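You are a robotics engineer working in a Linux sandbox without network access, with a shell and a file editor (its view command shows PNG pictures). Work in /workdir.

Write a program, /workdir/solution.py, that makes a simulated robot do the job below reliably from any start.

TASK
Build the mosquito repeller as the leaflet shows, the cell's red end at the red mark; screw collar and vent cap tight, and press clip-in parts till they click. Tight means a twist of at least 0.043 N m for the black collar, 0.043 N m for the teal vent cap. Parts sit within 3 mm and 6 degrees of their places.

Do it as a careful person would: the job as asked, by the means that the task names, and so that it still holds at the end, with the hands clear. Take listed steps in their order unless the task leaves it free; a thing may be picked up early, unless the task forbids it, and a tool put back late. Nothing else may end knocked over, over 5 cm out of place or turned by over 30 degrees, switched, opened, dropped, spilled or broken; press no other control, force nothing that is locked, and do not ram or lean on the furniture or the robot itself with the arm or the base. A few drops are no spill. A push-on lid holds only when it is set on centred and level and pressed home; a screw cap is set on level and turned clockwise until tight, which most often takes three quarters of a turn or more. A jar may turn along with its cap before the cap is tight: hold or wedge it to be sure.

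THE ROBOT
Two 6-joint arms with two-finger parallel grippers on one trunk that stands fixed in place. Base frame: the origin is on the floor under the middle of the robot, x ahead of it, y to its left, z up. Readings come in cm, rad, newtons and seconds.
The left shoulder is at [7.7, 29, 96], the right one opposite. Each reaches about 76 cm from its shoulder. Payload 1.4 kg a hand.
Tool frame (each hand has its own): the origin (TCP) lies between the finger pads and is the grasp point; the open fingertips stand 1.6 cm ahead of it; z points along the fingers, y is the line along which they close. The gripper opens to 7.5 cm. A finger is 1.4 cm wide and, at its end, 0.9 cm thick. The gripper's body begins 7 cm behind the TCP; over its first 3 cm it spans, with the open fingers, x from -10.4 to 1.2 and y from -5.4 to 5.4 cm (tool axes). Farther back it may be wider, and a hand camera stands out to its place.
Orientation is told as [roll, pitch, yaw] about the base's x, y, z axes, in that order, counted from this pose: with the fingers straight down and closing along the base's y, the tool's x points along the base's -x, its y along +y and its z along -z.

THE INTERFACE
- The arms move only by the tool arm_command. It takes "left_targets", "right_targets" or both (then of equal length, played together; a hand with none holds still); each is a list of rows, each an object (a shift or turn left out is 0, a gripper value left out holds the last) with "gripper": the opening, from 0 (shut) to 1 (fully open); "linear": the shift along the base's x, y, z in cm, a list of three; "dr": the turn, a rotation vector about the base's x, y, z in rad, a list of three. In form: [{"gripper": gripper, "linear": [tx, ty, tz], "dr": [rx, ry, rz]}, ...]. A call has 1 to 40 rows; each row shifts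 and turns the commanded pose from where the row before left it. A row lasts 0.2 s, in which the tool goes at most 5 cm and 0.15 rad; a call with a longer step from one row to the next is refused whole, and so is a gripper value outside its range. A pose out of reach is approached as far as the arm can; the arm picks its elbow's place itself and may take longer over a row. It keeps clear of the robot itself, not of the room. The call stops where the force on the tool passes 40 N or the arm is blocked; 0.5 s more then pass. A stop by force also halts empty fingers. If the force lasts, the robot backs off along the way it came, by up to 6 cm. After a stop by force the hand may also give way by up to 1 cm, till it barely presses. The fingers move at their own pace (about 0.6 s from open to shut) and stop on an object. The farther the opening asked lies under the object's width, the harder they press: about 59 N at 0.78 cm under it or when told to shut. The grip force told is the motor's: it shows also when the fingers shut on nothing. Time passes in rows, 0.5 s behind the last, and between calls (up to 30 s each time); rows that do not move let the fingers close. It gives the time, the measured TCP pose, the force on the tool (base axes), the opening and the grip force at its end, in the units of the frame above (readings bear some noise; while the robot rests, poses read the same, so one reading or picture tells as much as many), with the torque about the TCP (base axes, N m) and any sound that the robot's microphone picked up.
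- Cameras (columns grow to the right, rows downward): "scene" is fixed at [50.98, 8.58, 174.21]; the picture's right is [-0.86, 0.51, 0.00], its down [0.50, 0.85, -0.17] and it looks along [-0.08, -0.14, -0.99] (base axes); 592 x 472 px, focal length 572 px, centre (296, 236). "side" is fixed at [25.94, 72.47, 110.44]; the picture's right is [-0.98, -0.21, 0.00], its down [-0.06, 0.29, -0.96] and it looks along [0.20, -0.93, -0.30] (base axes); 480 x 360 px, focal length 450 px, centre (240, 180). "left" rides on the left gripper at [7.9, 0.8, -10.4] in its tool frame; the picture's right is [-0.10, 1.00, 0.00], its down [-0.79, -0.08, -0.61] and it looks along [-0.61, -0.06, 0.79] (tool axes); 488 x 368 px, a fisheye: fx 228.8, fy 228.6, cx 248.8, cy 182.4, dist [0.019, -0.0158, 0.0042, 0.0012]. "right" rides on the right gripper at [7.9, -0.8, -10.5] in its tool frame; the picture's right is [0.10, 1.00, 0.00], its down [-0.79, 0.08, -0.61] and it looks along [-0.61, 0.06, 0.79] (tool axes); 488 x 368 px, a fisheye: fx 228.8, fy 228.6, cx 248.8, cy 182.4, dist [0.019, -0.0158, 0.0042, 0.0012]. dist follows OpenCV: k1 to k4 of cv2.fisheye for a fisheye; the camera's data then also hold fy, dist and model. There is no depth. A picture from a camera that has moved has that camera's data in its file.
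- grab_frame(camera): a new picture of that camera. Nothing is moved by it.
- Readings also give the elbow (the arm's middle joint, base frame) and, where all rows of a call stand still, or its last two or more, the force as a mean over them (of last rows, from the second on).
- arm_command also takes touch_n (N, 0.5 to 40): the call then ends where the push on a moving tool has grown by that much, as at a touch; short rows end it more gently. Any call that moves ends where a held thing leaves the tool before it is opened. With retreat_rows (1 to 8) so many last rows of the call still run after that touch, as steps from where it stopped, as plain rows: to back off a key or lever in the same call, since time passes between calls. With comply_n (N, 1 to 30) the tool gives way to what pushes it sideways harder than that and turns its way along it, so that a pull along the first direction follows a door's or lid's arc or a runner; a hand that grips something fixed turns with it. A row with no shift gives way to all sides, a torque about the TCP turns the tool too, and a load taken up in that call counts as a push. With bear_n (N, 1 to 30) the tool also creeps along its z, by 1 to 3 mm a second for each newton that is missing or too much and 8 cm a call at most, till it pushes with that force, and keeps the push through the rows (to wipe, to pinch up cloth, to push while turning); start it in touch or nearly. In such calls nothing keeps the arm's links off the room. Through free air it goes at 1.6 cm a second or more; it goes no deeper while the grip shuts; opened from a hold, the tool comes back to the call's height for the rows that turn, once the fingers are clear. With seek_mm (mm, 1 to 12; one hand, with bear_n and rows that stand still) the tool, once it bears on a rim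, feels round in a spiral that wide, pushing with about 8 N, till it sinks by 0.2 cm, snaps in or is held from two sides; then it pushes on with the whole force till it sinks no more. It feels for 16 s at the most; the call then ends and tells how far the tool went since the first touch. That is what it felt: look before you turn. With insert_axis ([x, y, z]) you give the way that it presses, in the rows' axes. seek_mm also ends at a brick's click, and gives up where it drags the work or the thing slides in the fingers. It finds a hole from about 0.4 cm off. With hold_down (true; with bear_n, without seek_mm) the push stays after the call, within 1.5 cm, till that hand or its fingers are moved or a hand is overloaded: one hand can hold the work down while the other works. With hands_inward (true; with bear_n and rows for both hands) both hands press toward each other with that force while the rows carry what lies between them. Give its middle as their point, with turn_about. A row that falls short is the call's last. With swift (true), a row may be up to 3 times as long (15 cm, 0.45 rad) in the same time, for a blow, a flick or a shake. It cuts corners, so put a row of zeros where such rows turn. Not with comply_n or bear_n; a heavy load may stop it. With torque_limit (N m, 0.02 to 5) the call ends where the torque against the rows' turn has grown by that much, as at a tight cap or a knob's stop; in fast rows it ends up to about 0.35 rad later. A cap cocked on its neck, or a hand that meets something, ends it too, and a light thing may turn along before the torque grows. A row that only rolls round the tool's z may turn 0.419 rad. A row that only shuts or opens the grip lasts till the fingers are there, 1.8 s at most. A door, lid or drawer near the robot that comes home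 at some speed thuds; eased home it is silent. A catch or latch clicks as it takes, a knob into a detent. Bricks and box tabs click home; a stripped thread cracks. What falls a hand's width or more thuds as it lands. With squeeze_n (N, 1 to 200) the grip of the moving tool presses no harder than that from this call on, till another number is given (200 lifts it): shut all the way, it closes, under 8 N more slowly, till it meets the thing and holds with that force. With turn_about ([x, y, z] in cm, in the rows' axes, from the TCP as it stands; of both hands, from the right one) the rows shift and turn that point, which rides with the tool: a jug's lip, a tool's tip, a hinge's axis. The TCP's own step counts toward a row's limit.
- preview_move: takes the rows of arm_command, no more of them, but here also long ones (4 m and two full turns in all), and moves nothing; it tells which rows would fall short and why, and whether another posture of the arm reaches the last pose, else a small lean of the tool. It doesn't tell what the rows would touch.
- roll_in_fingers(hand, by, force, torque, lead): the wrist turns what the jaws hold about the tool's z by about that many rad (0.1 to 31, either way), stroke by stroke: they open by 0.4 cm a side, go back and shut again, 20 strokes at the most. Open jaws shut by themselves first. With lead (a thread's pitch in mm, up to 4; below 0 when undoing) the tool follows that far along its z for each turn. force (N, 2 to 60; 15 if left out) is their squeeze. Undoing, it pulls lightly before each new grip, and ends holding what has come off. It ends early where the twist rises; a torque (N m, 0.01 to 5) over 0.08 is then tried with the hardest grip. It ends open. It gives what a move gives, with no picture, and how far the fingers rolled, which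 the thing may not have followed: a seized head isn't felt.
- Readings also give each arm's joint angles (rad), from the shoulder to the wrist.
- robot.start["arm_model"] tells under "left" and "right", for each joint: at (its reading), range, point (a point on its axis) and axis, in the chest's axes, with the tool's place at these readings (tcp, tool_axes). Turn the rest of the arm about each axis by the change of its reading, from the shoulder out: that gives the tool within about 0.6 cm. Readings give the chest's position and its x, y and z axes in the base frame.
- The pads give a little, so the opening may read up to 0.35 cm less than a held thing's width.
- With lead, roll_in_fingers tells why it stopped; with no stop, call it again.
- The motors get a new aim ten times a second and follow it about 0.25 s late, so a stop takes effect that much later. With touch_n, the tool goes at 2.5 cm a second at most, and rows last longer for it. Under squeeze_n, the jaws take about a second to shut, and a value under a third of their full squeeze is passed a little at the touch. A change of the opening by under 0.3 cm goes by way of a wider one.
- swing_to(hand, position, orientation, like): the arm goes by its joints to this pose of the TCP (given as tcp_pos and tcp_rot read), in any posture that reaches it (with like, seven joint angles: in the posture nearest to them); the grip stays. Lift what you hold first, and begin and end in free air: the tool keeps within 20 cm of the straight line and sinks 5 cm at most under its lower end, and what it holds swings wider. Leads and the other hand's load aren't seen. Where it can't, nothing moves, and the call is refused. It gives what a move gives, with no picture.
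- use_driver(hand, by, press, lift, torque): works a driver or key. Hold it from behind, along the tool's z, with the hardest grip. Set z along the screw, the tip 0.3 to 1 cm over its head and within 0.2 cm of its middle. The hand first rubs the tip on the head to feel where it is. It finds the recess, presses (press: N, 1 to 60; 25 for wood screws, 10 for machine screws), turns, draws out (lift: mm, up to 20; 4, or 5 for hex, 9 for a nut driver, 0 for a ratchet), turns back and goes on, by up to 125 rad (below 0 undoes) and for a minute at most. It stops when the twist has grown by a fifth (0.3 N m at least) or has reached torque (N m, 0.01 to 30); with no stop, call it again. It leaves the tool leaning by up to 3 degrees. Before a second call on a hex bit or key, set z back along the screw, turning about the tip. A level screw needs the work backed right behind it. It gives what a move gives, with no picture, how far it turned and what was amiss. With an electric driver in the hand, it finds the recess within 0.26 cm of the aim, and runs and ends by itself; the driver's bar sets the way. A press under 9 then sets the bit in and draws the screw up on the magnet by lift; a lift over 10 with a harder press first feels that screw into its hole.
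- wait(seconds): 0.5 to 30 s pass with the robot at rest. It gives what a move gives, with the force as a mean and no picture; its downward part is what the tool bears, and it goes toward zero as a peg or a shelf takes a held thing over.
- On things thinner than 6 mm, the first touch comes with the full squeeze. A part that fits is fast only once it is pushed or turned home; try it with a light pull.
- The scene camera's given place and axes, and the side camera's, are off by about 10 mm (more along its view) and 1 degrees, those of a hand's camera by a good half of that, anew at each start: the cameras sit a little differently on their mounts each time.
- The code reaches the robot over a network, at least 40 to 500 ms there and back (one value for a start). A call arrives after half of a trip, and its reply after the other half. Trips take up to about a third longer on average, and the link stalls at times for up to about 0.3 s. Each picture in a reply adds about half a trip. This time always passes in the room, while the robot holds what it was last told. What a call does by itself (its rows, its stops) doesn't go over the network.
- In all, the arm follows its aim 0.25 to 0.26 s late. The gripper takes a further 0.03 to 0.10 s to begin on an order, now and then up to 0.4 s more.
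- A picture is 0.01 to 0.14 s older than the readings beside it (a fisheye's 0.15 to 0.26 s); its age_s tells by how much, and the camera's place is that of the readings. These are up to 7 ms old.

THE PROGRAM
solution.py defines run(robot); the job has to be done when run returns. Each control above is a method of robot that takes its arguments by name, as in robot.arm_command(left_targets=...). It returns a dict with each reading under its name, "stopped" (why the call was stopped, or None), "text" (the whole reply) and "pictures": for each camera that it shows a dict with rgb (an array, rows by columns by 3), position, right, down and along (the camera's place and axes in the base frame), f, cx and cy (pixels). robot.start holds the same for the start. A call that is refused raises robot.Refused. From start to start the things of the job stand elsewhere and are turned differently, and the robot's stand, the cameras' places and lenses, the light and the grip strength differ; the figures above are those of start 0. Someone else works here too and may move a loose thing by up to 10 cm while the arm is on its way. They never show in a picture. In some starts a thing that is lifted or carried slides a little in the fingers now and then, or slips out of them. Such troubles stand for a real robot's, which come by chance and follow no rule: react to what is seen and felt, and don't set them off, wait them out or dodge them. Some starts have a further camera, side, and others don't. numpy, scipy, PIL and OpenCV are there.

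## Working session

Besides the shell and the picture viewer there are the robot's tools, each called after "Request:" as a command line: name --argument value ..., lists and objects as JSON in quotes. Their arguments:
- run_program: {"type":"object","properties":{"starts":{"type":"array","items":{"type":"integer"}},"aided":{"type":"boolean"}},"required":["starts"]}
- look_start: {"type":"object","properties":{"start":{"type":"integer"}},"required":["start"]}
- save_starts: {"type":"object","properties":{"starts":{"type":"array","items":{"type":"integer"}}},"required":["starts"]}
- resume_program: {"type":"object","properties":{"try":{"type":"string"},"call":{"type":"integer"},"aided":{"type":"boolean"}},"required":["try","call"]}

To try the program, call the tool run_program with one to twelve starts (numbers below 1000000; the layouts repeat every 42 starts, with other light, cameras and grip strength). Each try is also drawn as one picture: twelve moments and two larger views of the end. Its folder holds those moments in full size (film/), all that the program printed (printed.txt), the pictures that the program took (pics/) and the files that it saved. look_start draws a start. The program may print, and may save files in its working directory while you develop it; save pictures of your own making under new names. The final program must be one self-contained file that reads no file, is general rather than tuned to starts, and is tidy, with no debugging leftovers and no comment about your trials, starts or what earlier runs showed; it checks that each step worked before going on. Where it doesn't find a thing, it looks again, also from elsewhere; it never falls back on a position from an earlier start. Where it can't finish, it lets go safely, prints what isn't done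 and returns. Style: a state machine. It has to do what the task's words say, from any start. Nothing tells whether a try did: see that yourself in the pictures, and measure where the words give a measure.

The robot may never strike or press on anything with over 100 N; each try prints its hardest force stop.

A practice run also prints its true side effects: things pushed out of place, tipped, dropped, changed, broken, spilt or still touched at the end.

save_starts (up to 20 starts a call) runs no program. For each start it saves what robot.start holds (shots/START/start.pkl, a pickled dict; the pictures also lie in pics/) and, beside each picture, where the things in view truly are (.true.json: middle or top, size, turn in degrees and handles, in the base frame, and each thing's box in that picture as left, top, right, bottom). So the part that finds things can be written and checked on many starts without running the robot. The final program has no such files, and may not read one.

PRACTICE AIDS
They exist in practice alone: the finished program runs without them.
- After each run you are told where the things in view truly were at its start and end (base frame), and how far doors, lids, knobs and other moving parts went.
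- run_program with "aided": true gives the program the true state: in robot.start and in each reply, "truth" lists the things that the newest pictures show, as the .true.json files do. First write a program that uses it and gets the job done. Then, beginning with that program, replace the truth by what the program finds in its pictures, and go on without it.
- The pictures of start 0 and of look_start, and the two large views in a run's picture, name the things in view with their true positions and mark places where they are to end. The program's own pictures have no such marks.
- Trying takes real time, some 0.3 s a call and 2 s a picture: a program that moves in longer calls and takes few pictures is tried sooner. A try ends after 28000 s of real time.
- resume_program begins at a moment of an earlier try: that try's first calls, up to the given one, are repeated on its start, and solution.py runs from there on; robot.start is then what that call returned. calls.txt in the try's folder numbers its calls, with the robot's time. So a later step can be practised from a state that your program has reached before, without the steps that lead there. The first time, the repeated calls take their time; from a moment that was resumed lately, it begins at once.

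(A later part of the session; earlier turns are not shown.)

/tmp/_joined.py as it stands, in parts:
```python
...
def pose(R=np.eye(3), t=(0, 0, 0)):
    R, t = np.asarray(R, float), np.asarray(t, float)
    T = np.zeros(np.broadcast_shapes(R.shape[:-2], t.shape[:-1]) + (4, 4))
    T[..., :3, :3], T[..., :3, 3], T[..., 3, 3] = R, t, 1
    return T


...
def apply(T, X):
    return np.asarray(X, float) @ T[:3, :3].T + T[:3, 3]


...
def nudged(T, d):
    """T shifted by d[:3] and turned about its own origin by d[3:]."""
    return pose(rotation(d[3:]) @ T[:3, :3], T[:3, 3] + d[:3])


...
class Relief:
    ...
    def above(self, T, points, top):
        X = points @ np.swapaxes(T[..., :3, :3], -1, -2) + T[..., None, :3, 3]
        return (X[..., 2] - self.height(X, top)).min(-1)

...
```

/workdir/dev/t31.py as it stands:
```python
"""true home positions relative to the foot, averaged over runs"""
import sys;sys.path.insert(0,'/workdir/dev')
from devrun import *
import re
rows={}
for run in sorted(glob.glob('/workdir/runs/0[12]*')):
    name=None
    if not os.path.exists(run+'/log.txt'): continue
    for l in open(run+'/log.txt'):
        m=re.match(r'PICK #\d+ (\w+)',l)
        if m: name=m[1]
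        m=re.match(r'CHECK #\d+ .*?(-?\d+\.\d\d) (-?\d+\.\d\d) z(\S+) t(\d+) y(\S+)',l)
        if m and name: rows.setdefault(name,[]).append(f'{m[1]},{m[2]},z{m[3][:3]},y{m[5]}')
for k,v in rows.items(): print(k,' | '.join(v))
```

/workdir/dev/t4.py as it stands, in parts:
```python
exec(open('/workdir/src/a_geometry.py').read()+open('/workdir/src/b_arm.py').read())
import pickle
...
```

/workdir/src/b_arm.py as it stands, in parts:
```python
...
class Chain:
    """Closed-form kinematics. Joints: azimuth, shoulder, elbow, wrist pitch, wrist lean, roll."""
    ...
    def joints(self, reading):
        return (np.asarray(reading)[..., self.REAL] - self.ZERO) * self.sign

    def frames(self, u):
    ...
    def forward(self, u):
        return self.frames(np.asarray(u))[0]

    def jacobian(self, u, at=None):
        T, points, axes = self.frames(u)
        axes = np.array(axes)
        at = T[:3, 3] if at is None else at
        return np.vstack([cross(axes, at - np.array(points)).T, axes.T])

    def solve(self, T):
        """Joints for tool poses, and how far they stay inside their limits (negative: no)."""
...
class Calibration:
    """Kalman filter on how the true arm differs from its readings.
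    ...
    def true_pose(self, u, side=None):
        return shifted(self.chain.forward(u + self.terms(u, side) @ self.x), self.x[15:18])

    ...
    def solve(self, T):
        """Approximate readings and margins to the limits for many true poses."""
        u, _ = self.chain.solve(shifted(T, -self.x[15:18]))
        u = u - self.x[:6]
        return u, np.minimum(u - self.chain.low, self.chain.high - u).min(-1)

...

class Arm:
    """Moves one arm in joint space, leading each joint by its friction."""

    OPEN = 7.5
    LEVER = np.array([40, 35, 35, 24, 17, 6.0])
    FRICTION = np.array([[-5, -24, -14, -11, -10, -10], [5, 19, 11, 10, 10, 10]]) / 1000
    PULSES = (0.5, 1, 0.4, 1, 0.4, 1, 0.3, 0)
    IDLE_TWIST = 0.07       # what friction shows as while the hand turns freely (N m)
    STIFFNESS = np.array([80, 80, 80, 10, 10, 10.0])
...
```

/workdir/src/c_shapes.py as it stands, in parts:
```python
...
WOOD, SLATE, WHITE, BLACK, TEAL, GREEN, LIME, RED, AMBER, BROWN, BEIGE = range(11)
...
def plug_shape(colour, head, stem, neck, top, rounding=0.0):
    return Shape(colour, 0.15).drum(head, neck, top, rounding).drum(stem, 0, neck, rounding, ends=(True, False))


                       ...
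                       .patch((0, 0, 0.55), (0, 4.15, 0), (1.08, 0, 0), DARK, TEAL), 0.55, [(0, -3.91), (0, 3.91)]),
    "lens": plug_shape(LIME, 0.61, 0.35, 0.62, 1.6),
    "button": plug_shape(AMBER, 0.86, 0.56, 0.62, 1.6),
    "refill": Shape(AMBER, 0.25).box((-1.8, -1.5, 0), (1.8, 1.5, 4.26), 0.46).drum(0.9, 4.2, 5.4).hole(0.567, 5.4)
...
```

```bash
cd /workdir && cat runs/023_start19/replies.txt | sed -n '528,545p' | cut -c1-420; grep -h -o "heard[^|]*" runs/0[12]*/replies.txt | sort | uniq -c; grep -h -o "stopped[^|]*" runs/0*/replies.txt | sed 's/[0-9]\+/N/g' | sort | uniq -c | cut -c1-220
```

```text
528 | arm_command | {} | clock: 1186.0 | left_tcp_pos: [35.64, 16.46, 83.85] | left_tcp_rot: [0.014, -0.039, -0.18] | left_ft_force: [-2.9, 1.7, 0.4] | left_ft_torque: [-0.02, -0.08, -0.07] | left_gripper_width: 2.48 | left_grasp_force: 36.2 | right_tcp_pos: [28.91, -44.0, 96.4] | right_tcp_rot: [0.002, 0.005, -0.546] | right_ft_force: [-0.8, 0.5, 0.7] | right_ft_torque: [-0.03, 0.0, 0.01] | right_gripper_width: 4.15
529 | wait | {'seconds': 0.5} | clock: 1187.3 | left_tcp_pos: [35.64, 16.45, 83.85] | left_tcp_rot: [0.014, -0.039, -0.18] | left_ft_force: [-1.8, 1.0, -0.2] | left_mean force: [-2.96, 1.73, -0.17] | left_ft_torque: [0.03, -0.03, -0.01] | left_gripper_width: 2.48 | left_grasp_force: 36.3 | right_tcp_pos: [28.91, -44.0, 96.4] | right_tcp_rot: [0.002, 0.005, -0.546] | right_ft_force: [-0.4, 0.6, -0.3] | right_mean forc
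530 | grab_frame | {'camera': 'left'} | taken
531 | arm_command | {'squeeze_n': np.float64(8.447488584474884)} | clock: 1189.6 | left_tcp_pos: [35.66, 16.44, 83.86] | left_tcp_rot: [0.012, -0.038, -0.18] | left_ft_force: [-2.5, 2.0, -1.0] | left_mean force: [-2.63, 1.41, -0.74] | left_ft_torque: [-0.03, 0.02, -0.03] | left_gripper_width: 2.54 | left_grasp_force: 12.4 | right_tcp_pos: [28.91, -44.0, 96.41] | right_tcp_rot: [0.002, 0.004, -0.546] | right_ft_force:
532 | arm_command | {} | clock: 1192.7 | left_tcp_pos: [35.82, 16.09, 84.12] | left_tcp_rot: [0.058, -0.028, -1.32] | left_ft_force: [3.5, -0.9, 0.8] | left_ft_torque: [0.04, 0.0, 0.09] | left_gripper_width: 2.54 | left_grasp_force: 13.0 | right_tcp_pos: [28.91, -44.0, 96.41] | right_tcp_rot: [0.002, 0.004, -0.546] | right_ft_force: [0.4, -0.4, 0.0] | right_ft_torque: [0.01, 0.0, 0.03] | right_gripper_width: 4.15 | r
533 | arm_command | {} | clock: 1195.7 | left_tcp_pos: [35.79, 15.98, 84.35] | left_tcp_rot: [0.051, 0.045, -2.462] | left_ft_force: [3.1, -3.1, -1.4] | left_ft_torque: [-0.03, 0.0, 0.06] | left_gripper_width: 2.54 | left_grasp_force: 12.1 | right_tcp_pos: [28.91, -44.0, 96.41] | right_tcp_rot: [0.002, 0.004, -0.546] | right_ft_force: [0.2, -0.7, -0.1] | right_ft_torque: [-0.02, 0.01, 0.04] | right_gripper_width: 4.1
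534 | arm_command | {} | clock: 1197.0 | left_tcp_pos: [35.75, 15.91, 84.31] | left_tcp_rot: [0.049, 0.045, -2.471] | left_ft_force: [1.8, -0.8, -0.1] | left_ft_torque: [0.01, 0.03, -0.09] | left_gripper_width: 2.54 | left_grasp_force: 12.0 | right_tcp_pos: [28.91, -44.01, 96.41] | right_tcp_rot: [0.002, 0.004, -0.546] | right_ft_force: [-0.4, 0.6, -0.6] | right_ft_torque: [0.01, 0.02, 0.03] | right_gripper_width: 4.
535 | arm_command | {} | clock: 1198.2 | left_tcp_pos: [35.75, 15.94, 84.29] | left_tcp_rot: [0.049, 0.044, -2.47] | left_ft_force: [-0.1, 0.5, 0.1] | left_mean force: [0.75, -0.38, -0.77] | left_ft_torque: [0.03, -0.01, -0.04] | left_gripper_width: 3.52 | left_grasp_force: 0.1 | right_tcp_pos: [28.91, -44.01, 96.41] | right_tcp_rot: [0.002, 0.004, -0.546] | right_ft_force: [0.8, 0.6, -0.4] | right_mean force: [-0.04
536 | arm_command | {} | clock: 1206.7 | left_tcp_pos: [35.52, 16.12, 84.14] | left_tcp_rot: [-0.075, 0.005, 1.621] | left_ft_force: [-0.1, 0.9, -1.0] | left_ft_torque: [-0.09, -0.01, -0.01] | left_gripper_width: 3.52 | left_grasp_force: 0.1 | right_tcp_pos: [28.94, -44.0, 96.42] | right_tcp_rot: [0.002, 0.004, -0.546] | right_ft_force: [0.5, 0.4, 0.2] | right_ft_torque: [-0.03, -0.02, 0.0] | right_gripper_width: 4.1
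537 | arm_command | {} | clock: 1209.1 | left_tcp_pos: [35.86, 16.2, 83.95] | left_tcp_rot: [-0.07, 0.005, 1.635] | left_ft_force: [1.1, -0.4, -1.1] | left_ft_torque: [0.02, -0.03, -0.02] | left_gripper_width: 3.52 | left_grasp_force: 0.0 | right_tcp_pos: [28.94, -44.0, 96.42] | right_tcp_rot: [0.002, 0.004, -0.546] | right_ft_force: [0.8, -0.2, 0.4] | right_ft_torque: [0.02, 0.03, 0.03] | right_gripper_width: 4.15 |
538 | arm_command | {} | clock: 1211.6 | left_tcp_pos: [35.57, 16.32, 83.9] | left_tcp_rot: [-0.058, 0.0, 1.635] | left_ft_force: [0.7, 0.1, -0.5] | left_ft_torque: [0.01, -0.01, -0.02] | left_gripper_width: 3.52 | left_grasp_force: 0.0 | right_tcp_pos: [28.94, -44.0, 96.42] | right_tcp_rot: [0.002, 0.004, -0.546] | right_ft_force: [0.1, -0.4, 0.0] | right_ft_torque: [-0.03, 0.03, 0.03] | right_gripper_width: 4.15 | 
539 | arm_command | {'squeeze_n': np.float64(8.447488584474884)} | clock: 1213.8 | left_tcp_pos: [35.54, 16.28, 83.9] | left_tcp_rot: [-0.058, 0.0, 1.635] | left_ft_force: [-1.5, 0.4, 0.1] | left_mean force: [0.12, 0.4, 0.03] | left_ft_torque: [-0.03, -0.03, -0.02] | left_gripper_width: 2.63 | left_grasp_force: 10.9 | right_tcp_pos: [28.94, -44.0, 96.42] | right_tcp_rot: [0.002, 0.004, -0.546] | right_ft_force: [-1.1
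540 | arm_command | {} | clock: 1216.6 | left_tcp_pos: [35.44, 16.4, 83.65] | left_tcp_rot: [-0.028, -0.042, 0.619] | left_ft_force: [-6.0, 2.0, 1.1] | left_ft_torque: [0.05, 0.0, 0.05] | left_gripper_width: 2.63 | left_grasp_force: 11.2 | right_tcp_pos: [28.94, -44.01, 96.42] | right_tcp_rot: [0.002, 0.004, -0.546] | right_ft_force: [0.6, 0.2, 0.2] | right_ft_torque: [0.04, -0.01, 0.0] | right_gripper_width: 4.15 | 
541 | arm_command | {} | clock: 1219.5 | left_tcp_pos: [35.53, 16.32, 83.62] | left_tcp_rot: [0.019, -0.046, -0.417] | left_ft_force: [-5.2, 3.6, 0.1] | left_ft_torque: [0.04, -0.05, 0.09] | left_gripper_width: 2.63 | left_grasp_force: 10.8 | right_tcp_pos: [28.94, -44.01, 96.43] | right_tcp_rot: [0.002, 0.004, -0.546] | right_ft_force: [0.4, 0.5, -0.1] | right_ft_torque: [0.0, 0.01, 0.06] | right_gripper_width: 4.15
542 | arm_command | {} | clock: 1222.3 | left_tcp_pos: [35.78, 16.03, 83.86] | left_tcp_rot: [0.058, -0.019, -1.442] | left_ft_force: [4.5, -2.2, -1.0] | left_ft_torque: [0.04, -0.04, 0.09] | left_gripper_width: 2.63 | left_grasp_force: 10.6 | right_tcp_pos: [28.94, -44.01, 96.43] | right_tcp_rot: [0.002, 0.004, -0.546] | right_ft_force: [-0.1, -0.2, 0.2] | right_ft_torque: [-0.03, 0.01, 0.04] | right_gripper_width: 
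543 | arm_command | {} | clock: 1225.2 | left_tcp_pos: [35.89, 16.05, 84.15] | left_tcp_rot: [0.051, 0.047, -2.457] | left_ft_force: [4.4, -3.4, -1.1] | left_ft_torque: [0.03, 0.05, 0.04] | left_gripper_width: 2.63 | left_grasp_force: 11.2 | right_tcp_pos: [28.94, -44.01, 96.43] | right_tcp_rot: [0.002, 0.004, -0.546] | right_ft_force: [-0.4, 0.5, 0.4] | right_ft_torque: [-0.04, -0.03, 0.01] | right_gripper_width: 4.
544 | arm_command | {} | clock: 1226.4 | left_tcp_pos: [35.87, 16.05, 84.1] | left_tcp_rot: [0.049, 0.047, -2.466] | left_ft_force: [-0.2, 0.2, -0.6] | left_ft_torque: [-0.01, -0.03, -0.01] | left_gripper_width: 2.63 | left_grasp_force: 10.2 | right_tcp_pos: [28.94, -44.01, 96.43] | right_tcp_rot: [0.002, 0.004, -0.546] | right_ft_force: [0.0, -0.5, 0.5] | right_ft_torque: [-0.02, -0.01, 0.03] | right_gripper_width: 
545 | arm_command | {} | clock: 1228.0 | left_tcp_pos: [35.86, 16.01, 84.11] | left_tcp_rot: [0.049, 0.049, -2.466] | left_ft_force: [0.5, 0.1, -1.7] | left_mean force: [0.71, -0.48, -0.53] | left_ft_torque: [0.01, 0.05, -0.04] | left_gripper_width: 3.43 | left_grasp_force: 0.1 | right_tcp_pos: [28.94, -44.01, 96.43] | right_tcp_rot: [0.002, 0.004, -0.546] | right_ft_force: [0.9, 0.4, 0.1] | right_mean force: [0.11, 
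      6 heard: pop
      1 heard: pop 
      1 heard: pop, pop
     44 heard: snap
      9 heard: snap 
      2 heard: snap, pop
      2 heard: thud 
      1 stopped (left hand): the held thing left the tool; the commanded pose is now the measured one
     11 stopped in row N (left hand): it sank and bears again, or is held from two sides; the commanded pose is now the measured one
      1 stopped in row N (left hand): the arm was blocked; the commanded pose is now the measured one
      2 stopped in row N (left hand): the force on the tool passed its limit at N N (the readings are from after the stop); the commanded pose is now the measured one
      9 stopped in row N (left hand): the held thing left the tool; the commanded pose is now the measured one
      1 stopped in row N (right hand): the arm was blocked; the commanded pose is now the measured one
      2 stopped: the arm has no room for the strokes
```

```bash
cd /workdir && grep -h -B1 "seen" runs/023_*/log.txt runs/022*/log.txt | grep -v '^--' | cut -c1-110 | paste - - | awk '{$1="";print}' | sort -k9,9 | cut -c1-150; cat dev/t33.py
```

```text
 #574 -2.61 0.30 z6.3-9.1 t12 y-90 seen collar -0.06 err 0.11 [0.2 0.0 0.8 0.7 0.4 -0.0]
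 look l NOLOC [0.0 0.0 0.1 -0.0 -0.0 -0.0] cap 0.86 [-1.3 -0.5 0.0 -0.0 -0.1 -5.0] seen cap 0.91 err 0.09 [-0.2 0.3 0.6 -0.3 0.4 -0.0]
 #894 0.46 -3.22 z2.3-3.2 t90 y0 seen wick -0.13 err 0.16 [-1.4 0.1 -0.4 0.3 1.9 -0.0]
 #1323 -9.23 4.47 z0.0-2.8 t90 y117 seen ring -0.54 err 0.06 [0.1 0.2 -0.3 0.3 -0.9 -0.0]
 #1467 -3.01 3.75 z2.4-4.6 t180 y68 seen ring -0.54 err 0.06 [0.2 -0.0 0.3 -0.6 -0.7 0.1]
 button 0.34 [478.0 -107.9 764.0] tilt 0/180 yaw -71/87.0 the button cap is nowhere to be seen
 #584 -2.75 0.31 z6.3-9.0 t10 y-89 seen collar 0.01 err 0.12 [-0.3 0.8 -0.3 1.8 1.8 0.0]
 look l NOLOC [0.1 -0.0 0.0 -0.0 -0.0 0.0] cap 1.06 [-3.5 2.8 0.0 0.1 -0.0 -13.4] seen cap 1.14 err 0.12 [-0.0 0.1 0.7 0.9 -0.6 -0.0]
 #520 5.49 2.00 z1.8-4.0 t41 y6 seen lens 0.27 err 0.06 [0.0 0.5 0.3 -0.1 -0.1 0.0]
 #542 5.82 -1.91 z1.7-4.2 t31 y-108 seen button 0.45 err 0.20 [-0.4 0.1 -0.9 0.8 5.2 0.0]
 #663 5.80 2.00 z1.8-3.4 t0 y-59 seen lens 0.48 err 0.09 [-0.1 -0.1 -0.2 -1.5 2.5 -0.0]
 #408 2.08 -0.16 z1.3-4.4 t98 y1 seen cell 0.59 err 0.32 [-0.7 0.1 0.7 -0.8 2.0 0.2]
 #481 -3.62 0.08 z2.0-7.4 t0 y0 seen refill 0.59 err 0.22 [-1.2 0.2 -1.2 0.3 2.2 -0.1]
 #572 -3.58 -0.00 z2.0-7.4 t0 y0 seen refill 0.68 err 0.14 [-1.1 0.5 -0.0 0.6 1.2 0.3]
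 #597 5.61 2.07 z1.8-3.8 t20 y-33 seen lens 0.70 err 0.36 [0.2 0.0 3.5 1.0 -0.7 -0.0]
 #151 2.12 -0.07 z1.1-3.7 t90 y0 seen cell 0.73 err 0.14 [-0.6 0.5 0.9 0.9 1.3 -0.3]
 #1387 -3.67 -0.01 z8.8-11.0 t0 y177 seen ring 0.78 err 0.14 [0.5 0.0 0.9 -1.0 -1.6 -0.4]
 #117 2.21 -0.01 z1.3-3.5 t90 y0 seen cell 0.81 err 0.22 [-1.1 0.2 0.4 0.0 1.2 -0.0]
 #806 5.64 -2.04 z1.7-4.1 t26 y-78 seen button 0.82 err 0.53 [1.0 0.6 4.6 0.5 -4.2 -0.0]
 #948 -3.62 0.02 z8.8-11.0 t0 y-180 seen ring 0.82 err 0.17 [0.2 0.0 1.1 -1.7 0.2 0.1]
 #653 -3.60 0.20 z2.4-10.9 t1 y73 seen wick 0.85 err 0.07 [0.2 -0.2 -0.5 -0.2 -0.4 0.0]
 #690 -3.62 -0.17 z2.0-7.4 t0 y0 seen refill 0.85 err 0.19 [-0.6 0.6 -1.1 1.0 1.1 -0.0]
 #328 5.80 -1.97 z1.8-3.4 t0 y-84 seen button 0.87 err 0.08 [-0.1 0.1 -0.6 1.2 -0.3 -0.0]
 #400 -3.54 -0.02 z2.0-7.4 t0 y0 seen refill 0.88 err 0.22 [-0.1 0.6 -1.5 1.4 0.3 0.5]
 #728 -3.62 -0.17 z6.8-8.2 t0 y140 seen holder 0.90 err 0.10 [-0.2 0.4 0.8 0.8 -0.4 -0.0]
 #854 -3.61 -0.08 z8.8-11.0 t0 y177 seen ring 0.90 err 0.18 [-0.6 0.4 1.2 2.0 0.0 -0.1]
 #70 2.20 0.14 z1.3-3.5 t90 y0 seen cell 0.91 err 0.33 [-0.5 0.4 3.1 1.5 1.8 -0.1]
 #594 -3.61 0.06 z6.3-8.5 t0 y-87 seen collar 0.92 err 0.07 [-0.3 0.2 0.4 -0.3 0.3 -0.0]
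 #1302 -3.67 -0.01 z8.8-11.0 t0 y176 seen ring 0.94 err 0.16 [-0.7 0.3 1.2 1.3 0.2 -0.3]
 #859 -3.63 -0.07 z6.3-8.5 t0 y85 seen collar 0.94 err 0.15 [0.4 0.6 1.1 0.2 0.6 -0.0]
 #443 -3.54 -0.02 z6.8-8.2 t0 y114 seen holder 0.97 err 0.13 [-0.2 0.0 0.9 -1.3 -1.4 -0.0]
 #501 5.79 1.92 z1.8-3.4 t0 y-62 seen lens 0.97 err 0.06 [0.0 -0.4 0.1 -2.9 -0.1 -0.0]
 #206 2.23 -0.09 z1.3-3.5 t90 y-1 seen cell 0.99 err 0.20 [-1.0 0.3 1.4 0.2 2.0 -0.3]
 #286 5.80 1.99 z1.8-3.4 t0 y74 seen lens 1.00 err 0.11 [0.3 0.6 -0.5 3.6 -2.1 -0.0]
 #120 2.25 0.08 z1.1-3.7 t90 y0 seen cell 1.01 err 0.11 [0.1 -0.3 -1.0 -1.1 0.2 -0.6]
 #294 5.77 2.02 z1.8-3.4 t0 y47 seen lens 1.01 err 0.11 [-0.1 0.4 0.7 2.9 0.9 0.0]
 #99 2.19 0.12 z1.3-3.5 t90 y0 seen cell 1.01 err 0.38 [-0.5 -0.0 -1.6 -2.0 4.2 -0.1]
 #168 2.28 -0.11 z1.3-3.5 t90 y0 seen cell 1.04 err 0.23 [-0.2 0.6 2.0 2.9 1.3 -0.2]
 #637 5.79 -2.02 z1.8-3.4 t0 y122 seen button 1.04 err 0.15 [-0.1 -0.6 -1.1 -2.1 0.0 0.0]
 #565 2.19 0.12 z1.5-3.3 t90 y0 seen cell 1.05 err 0.36 [-0.4 -0.0 -1.6 -1.9 4.1 -0.1]
 #635 -3.51 -0.07 z6.3-8.5 t0 y145 seen collar 1.05 err 0.06 [0.3 0.1 0.1 -0.9 -0.2 0.1]
 #1468 -3.54 -0.08 z9.3-11.7 t0 y9 seen cap 1.07 err 0.08 [0.0 0.2 0.5 0.1 -0.6 0.1]
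 #1478 -3.61 -0.06 z9.3-11.7 t0 y9 seen cap 1.07 err 0.07 [0.0 0.1 0.4 -0.1 -0.5 -0.0]
 #1104 -3.58 0.04 z2.4-9.8 t0 y0 seen shell 1.10 err 0.12 [0.5 0.4 -0.4 0.6 -0.1 0.5]
 #779 -3.62 0.02 z2.4-9.8 t0 y0 seen shell 1.10 err 0.11 [-0.1 -0.8 0.3 -0.5 0.1 -0.3]
 #761 -3.61 0.06 z2.4-9.8 t0 y-180 seen shell 1.11 err 0.09 [0.6 0.4 -0.1 0.4 -0.5 0.3]
 #330 2.21 0.02 z1.9-3.8 t0 y-180 seen cover 1.12 err 0.24 [0.4 -0.6 -1.4 1.0 -0.6 0.0]
 #770 5.77 -1.98 z1.9-3.5 t0 y-81 seen button 1.12 err 0.16 [1.1 0.4 0.5 1.1 -5.8 0.0]
 #352 5.74 2.11 z1.8-3.4 t0 y169 seen lens 1.13 err 0.15 [0.2 0.4 1.1 2.2 -2.4 -0.0]
 #516 -3.62 0.08 z6.8-8.2 t0 y-139 seen holder 1.13 err 0.07 [-0.4 -0.1 0.4 -1.3 1.2 -0.0]
 #402 5.79 -1.90 z1.8-3.4 t0 y152 seen button 1.15 err 0.14 [0.6 0.4 -0.9 1.7 -2.2 0.0]
 #1045 -3.49 0.08 z2.4-10.9 t1 y55 seen wick 1.17 err 0.06 [-0.2 0.2 0.4 0.2 -0.1 0.0]
 #508 5.84 -1.98 z1.8-3.4 t0 y-130 seen button 1.18 err 0.12 [0.9 -0.1 -0.3 -0.7 -4.9 -0.0]
 #787 -3.58 0.04 z6.3-8.5 t0 y89 seen collar 1.18 err 0.17 [-0.3 -0.2 1.3 0.7 -0.3 0.1]
 #194 2.15 0.05 z1.9-3.8 t0 y-180 seen cover 1.20 err 0.20 [0.1 0.4 -1.4 0.8 -0.0 0.1]
 #716 -3.62 0.02 z2.4-10.9 t0 y-98 seen wick 1.21 err 0.08 [0.0 -0.3 -0.7 -0.4 -0.0 -0.0]
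 #244 2.19 -0.01 z1.9-3.8 t0 y0 seen cover 1.22 err 0.23 [-0.0 -0.7 -1.3 -0.6 1.5 0.1]
 #310 2.22 0.01 z1.9-3.8 t0 y179 seen cover 1.22 err 0.27 [0.6 0.0 -1.4 0.7 -1.4 -0.1]
 #638 -3.58 -0.00 z6.8-8.2 t0 y113 seen holder 1.22 err 0.17 [0.0 0.3 1.1 0.6 -3.0 -0.0]
 #204 2.20 0.09 z1.9-3.8 t0 y-180 seen cover 1.23 err 0.30 [0.9 0.4 -2.0 2.0 -0.6 0.2]
 #253 2.10 0.08 z1.9-3.8 t0 y-179 seen cover 1.24 err 0.23 [0.6 0.6 -1.5 2.1 -0.5 0.1]
import sys;sys.path.insert(0,'/workdir/dev')
from devrun import *
A=pickle.load(open('/workdir/dev/inhand.pkl','rb'))
def fit(o,sh,ray_s,tilt_s,reach=FINE):
    own,T=o['own'],o['held'];ray=unit(apply(T,sh.middle)-own.eye);cov=spread(0.01,0.04,0.01,0.002,tilt_s,0.002)
    for d,s in((np.cross(ray,EY),0.1),(ray,ray_s)): cov[:3,:3]+=s*s*np.outer(d,d)
    piv=lever(T[:3,3]-apply(T,sh.middle));t=Thing(o['name'],T,piv@cov@piv.T,shape=sh);adjust([own],[t],[t],[],reach);t.rating=rating(t,[own],[]);return t
if __name__=='__main__':
  S=[o for o in A if o['name']=='cover' and o['tilt']<3][::2]
  for w,l,r in [(1.35,4.4,0),(1.33,4.4,0),(1.35,4.4,.05),(1.35,4.4,.1),(1.35,4.4,.15),(1.35,4.4,.2),(1.35,4.4,.3)]:
    sh=with_pins(Shape(TEAL, 0.3).box((-w, -l, 0.55), (w, l, 1.9),r), 0.55, [(0, -3.91), (0, 3.91)]);E=[]
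    for o in S:
        t=fit(o,sh,.5,.007);x=unit(o['tool'][:3,0]*[1,1,0]);e=apply(o['tool']@t.T,sh.middle)-o['c'];E.append([e@x*10,e@np.cross(x,EZ)*10,e[2]*10,t.rating])
    print(w,l,r,f1(np.mean(E,0)),f1(np.std(E,0)),np.mean(E,0)[3])
  ims=[]
  for o in S[::5][:6]: t=Thing('cover',o['held']);ims+=[closeup(o['own'].moved(o['tool']@o['own'].T),apply(o['tool'],t.middle),4.2,320)]
  save('a.png',tile(ims,3))
```

```bash
cd /workdir && cp -r src src_v023 && python3 - <<'EOF'
import re
p='src/b_arm.py';s=open(p).read()
a=s.index('class Arm:')
s=s[:a]+'''class Stopped(Trouble):
    """The robot has cut a move short."""


class Arm:
    """Moves one arm in joint space, leading each joint by its friction."""

    OPEN = 7.5
    LEVER = np.array([40, 35, 35, 24, 17, 6.0])
    FRICTION = np.array([6.4, 2.7, 14.5, 11.7, 11, 10.8]) / 1000
    FRICTION_PER_REACH = np.array([0, 0.52, 0, 0, 0, 0]) / 1000
    SAG = np.array([0, -3, -3, 0, 0, 0]) / 1000
    PULSES = (0.5, 1, 0.4, 1, 0.4, 1, 0.3, 0)
    STIFFNESS = np.array([80, 80, 80, 10, 10, 10.0])
    SHOULDER = np.eye(6)[1]

    def __init__(self, robot, name, sounds):
        self.robot, self.name, self.sounds = robot, name, sounds
        self.chain = Chain(robot.start["arm_model"][name], np.array(robot.start["chest position"]))
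        self.cal = Calibration(self.chain)
        self.trim, self.u = np.zeros((2, 6)), None
        self.read(robot.start)
        self.aim = self.u.copy()
        self.commanded = self.chain.forward(self.aim)

    def read(self, reply):
        self.reading = list(reply[self.name + "_joint angles"])
        u = self.chain.joints(self.reading)
        told = pose(Rotation.from_euler("xyz", reply[self.name + "_tcp_rot"]).as_matrix() @ DOWN, reply[self.name + "_tcp_pos"])
        weights = np.repeat([0.08, 1.3], 3)
        J = weights[:, None] * self.chain.jacobian(u)
        u += np.linalg.solve(J.T @ J + np.eye(6), J.T @ (weights * gap(told, self.chain.forward(u))))
        if self.u is not None:
            self.cal.follow(u - self.u)
        self.u, self.width = u, reply[self.name + "_gripper_width"]
        self.twist = reply[self.name + "_ft_torque"][2]
        for line in reply["text"].splitlines():
            if line.startswith("heard:"):
                self.sounds += line[6:].replace(",", " ").split()

    @property
    def tool(self):
        return self.cal.true_pose(self.u)

    def send(self, aims, opening=None, **options):
        """Runs one row for each joint aim, adding rows wherever a step would be too long."""
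        rows, last = [], self.commanded
        for aim in aims:
            aim = np.clip(aim, self.chain.low - [0, 0, 0.2, 0, 0, 0] + 0.005, self.chain.high - 0.005)
            d = gap(self.chain.forward(aim), last)
            n = int(max(norm(d[:3]) / 4.9, norm(d[3:]) / 0.147)) + 1
            rows += [d / n] * n
            last, self.aim = nudged(last, d), aim
        while rows:
            batch, rows = rows[:40], rows[40:]
            targets = [{"linear": d[:3].tolist(), "dr": d[3:].tolist()} for d in batch]
            if opening is not None:
                targets[0]["gripper"] = float(np.clip(opening / self.OPEN, 0, 1))
            reply = self.robot.arm_command(**{self.name + "_targets": targets}, **options)
            self.read(reply)
            if reply["stopped"] or "out of reach" in reply["text"]:
                self.resync()
                raise Stopped(f"the {self.name} arm did not get through: {reply['stopped'] or 'out of reach'}")
        self.commanded = last

    def resync(self):
        """A stop shifts the commanded pose; this sets it to where the arm stands."""
        self.aim = self.u.copy()
        self.commanded = T = self.chain.forward(self.aim)
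        try:
            self.read(self.robot.swing_to(hand=self.name, position=T[:3, 3].tolist(), like=self.reading,
                                          orientation=Rotation.from_matrix(T[:3, :3] @ DOWN).as_euler("xyz").tolist()))
        except self.robot.Refused:
            pass

    def led(self, u, heading):
        """The aim at which the joints slide to u (heading 1 or -1) or rest there (0)."""
        points = self.chain.frames(u)[1]
        friction = self.FRICTION + self.FRICTION_PER_REACH * norm((points[4] - points[1])[:2])
        return u + self.SAG + self.trim.mean(0) + heading * (friction + (self.trim[1] - self.trim[0]) / 2)

    def heading(self, step):
        return np.sign(step) * (np.abs(step) * self.LEVER > 0.012)

    def adapt(self, goal, heading):
        """A joint that fell short or went too far gets more or less lead the next time."""
        change = 0.2 * np.clip(goal - self.u, -0.006, 0.006)
        self.trim = np.clip(self.trim + change * np.array([heading < 0, heading > 0]), -0.004, 0.004)

    def follow(self, path, opening=None, free=True, ease=True, **options):
        """Passes through joint waypoints, one to a row; at the last it eases off or keeps up its pull."""
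        headings = self.heading(np.diff([self.u, *path], axis=0))
        aims = [self.led(u, heading) for u, heading in zip(path, headings)]
        moved = np.abs(path[-1] - self.u) > 0.01
        self.send([*aims, aims[-1], *[aims[-1], self.led(path[-1], 0.3 * headings[-1])] * ease], opening, **options)
        self.adapt(path[-1], headings[-1] * moved * free)

    def nudge(self, step, free=True):
        """A small true step. Short pulses beyond the friction move a joint more evenly than a steady pull."""
        side = np.clip(self.cal.side + step / (self.cal.PLAY + 0.001), -1, 1)
        step = step + 0.7 * (side - self.cal.side) * self.cal.x[6:12]
        heading = self.heading(step)
        goal = self.u + step * np.abs(heading)
        self.send([self.led(goal, share * heading) + 0.002 * share * heading for share in self.PULSES])
        self.adapt(goal, heading * free)

    def slopes(self, point):
        """How a point of the tool moves, and the tool turns, with each joint."""
        return self.chain.jacobian(self.u, apply(self.chain.forward(self.u), point))

    def settle(self, T, point, within, tilt, above=(-0.08, 0.08), free=True):
        """Servoes a point of the tool to a range of heights above its place in pose T, from where a dip leads there.

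        The shoulder and the wrist do this alone unless the tool would end up askew. Returns how far the point went aside.
        """
        went, fine, wanted = 0.0, [1, 3, 4, 5], [0, 1, 2, 5]
        for _ in range(6):
            J = self.slopes(point)
            miss = np.r_[apply(T, point) - apply(self.tool, point), gap(T, self.tool)[3:]]
            step, rise = np.zeros(6), self.SHOULDER / J[2, 1]
            step[fine] = np.linalg.solve(J[np.ix_(wanted, fine)], miss[wanted])
            height, aside = -step[1] * J[2, 1], norm(J[:2, 3:] @ step[3:])
            if free and norm((miss - J @ step)[3:]) > tilt:
                step = np.linalg.solve(J, miss) + above[1] * rise if height > above[1] - 0.2 else (above[1] - height) * rise
            elif not above[0] < height < above[1]:
                step += np.mean(above) * rise
            elif aside > within or abs(step[5]) > tilt / 2:
                step[1] = 0
            else:
                break
            went += aside
            self.nudge(step, free and height > above[0] - 0.1)
        return went

    def dip(self, depth, point):
        """Sinks by the shoulder alone: on a slant, but along a line that friction can't bend."""
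        step = -depth / self.slopes(point)[2, 1] * self.SHOULDER
        self.send([self.led(self.u + share * step, self.heading(step)) for share in (0.2, 0.4, 0.6, 0.8, 1, 1)])

    def push(self, force, point):
        """Bears down with a point of the tool (N)."""
        J = self.slopes(point)
        aim = self.led(self.u, self.heading(np.linalg.solve(J, -np.eye(6)[2])) * [0, 1, 1, 0, 0, 0])
        aim -= J[2] * force / 100 / self.STIFFNESS
        self.send([self.aim + share * (aim - self.aim) for share in (0.25, 0.5, 0.75, 1, 1, 1)])

    def relax(self):
        self.send([self.led(self.u, 0)] * 2)

    def grip(self, opening, **options):
        self.send([self.aim], opening, **options)
'''
open(p,'w').write(s)

p='src/c_shapes.py';s=open(p).read()
s=s.replace('plug_shape(LIME, 0.61, 0.35, 0.62, 1.6)','plug_shape(LIME, 0.62, 0.35, 0.62, 1.6, 0.1)').replace('plug_shape(AMBER, 0.86, 0.56, 0.62, 1.6)','plug_shape(AMBER, 0.87, 0.56, 0.62, 1.6, 0.12)')
open(p,'w').write(s)
EOF
cat dev/t36.py; python3 dev/t31.py | head -40
```

```text
from t33 import *
def st(name,sh,lo,hi,ray,tilt):
    S=[o for o in A if o['name']==name and lo<=o['tilt']<=hi];S=S[::1+len(S)//20];E=[]
    for o in S:
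        t=fit(o,sh,ray,tilt);x=unit(o['tool'][:3,0]*[1,1,0]);W=o['tool']@t.T;e=apply(W,sh.middle)-o['c']
        E.append([e@x*10,e[2]*10,np.degrees(np.arcsin(W[:3,2]@x)),t.rating*10])
    return f'{f1(np.median(E,0))}{f1(np.std(E,0))}'
for n,col,head,stem in (('button',AMBER,.87,.56),('lens',LIME,.62,.35)):
  for r,rs,cr in ((0,0,0),(.1,0,0),(.1,.1,0),(.15,.1,0),(.2,.1,0),(.15,.1,1),(.2,.1,1),(.2,.2,1)):
    sh=Shape(col,.15).drum(head,.62,1.6,r).drum(stem,0,.62,rs,ends=(True,False))
    if cr:
        rim=sh.circle(head,.15);sh.edge((1.6-.3*r)*EZ+(head-.3*r)*rim,np.cross(EZ,rim),rim,rim,rim,MARK)
    print(n,r,rs,cr,'depth',st(n,sh,0,2,.5,.007),'t0',st(n,sh,0,2,.01,.1),'t9',st(n,sh,5,10,.01,.1))Traceback (most recent call last):
  File "/workdir/dev/t31.py", line 3, in <module>
    from devrun import *
  File "/workdir/dev/devrun.py", line 126, in <module>
    _routine=Arm.routine
             ^^^^^^^^^^^
AttributeError: type object 'Arm' has no attribute 'routine'
```

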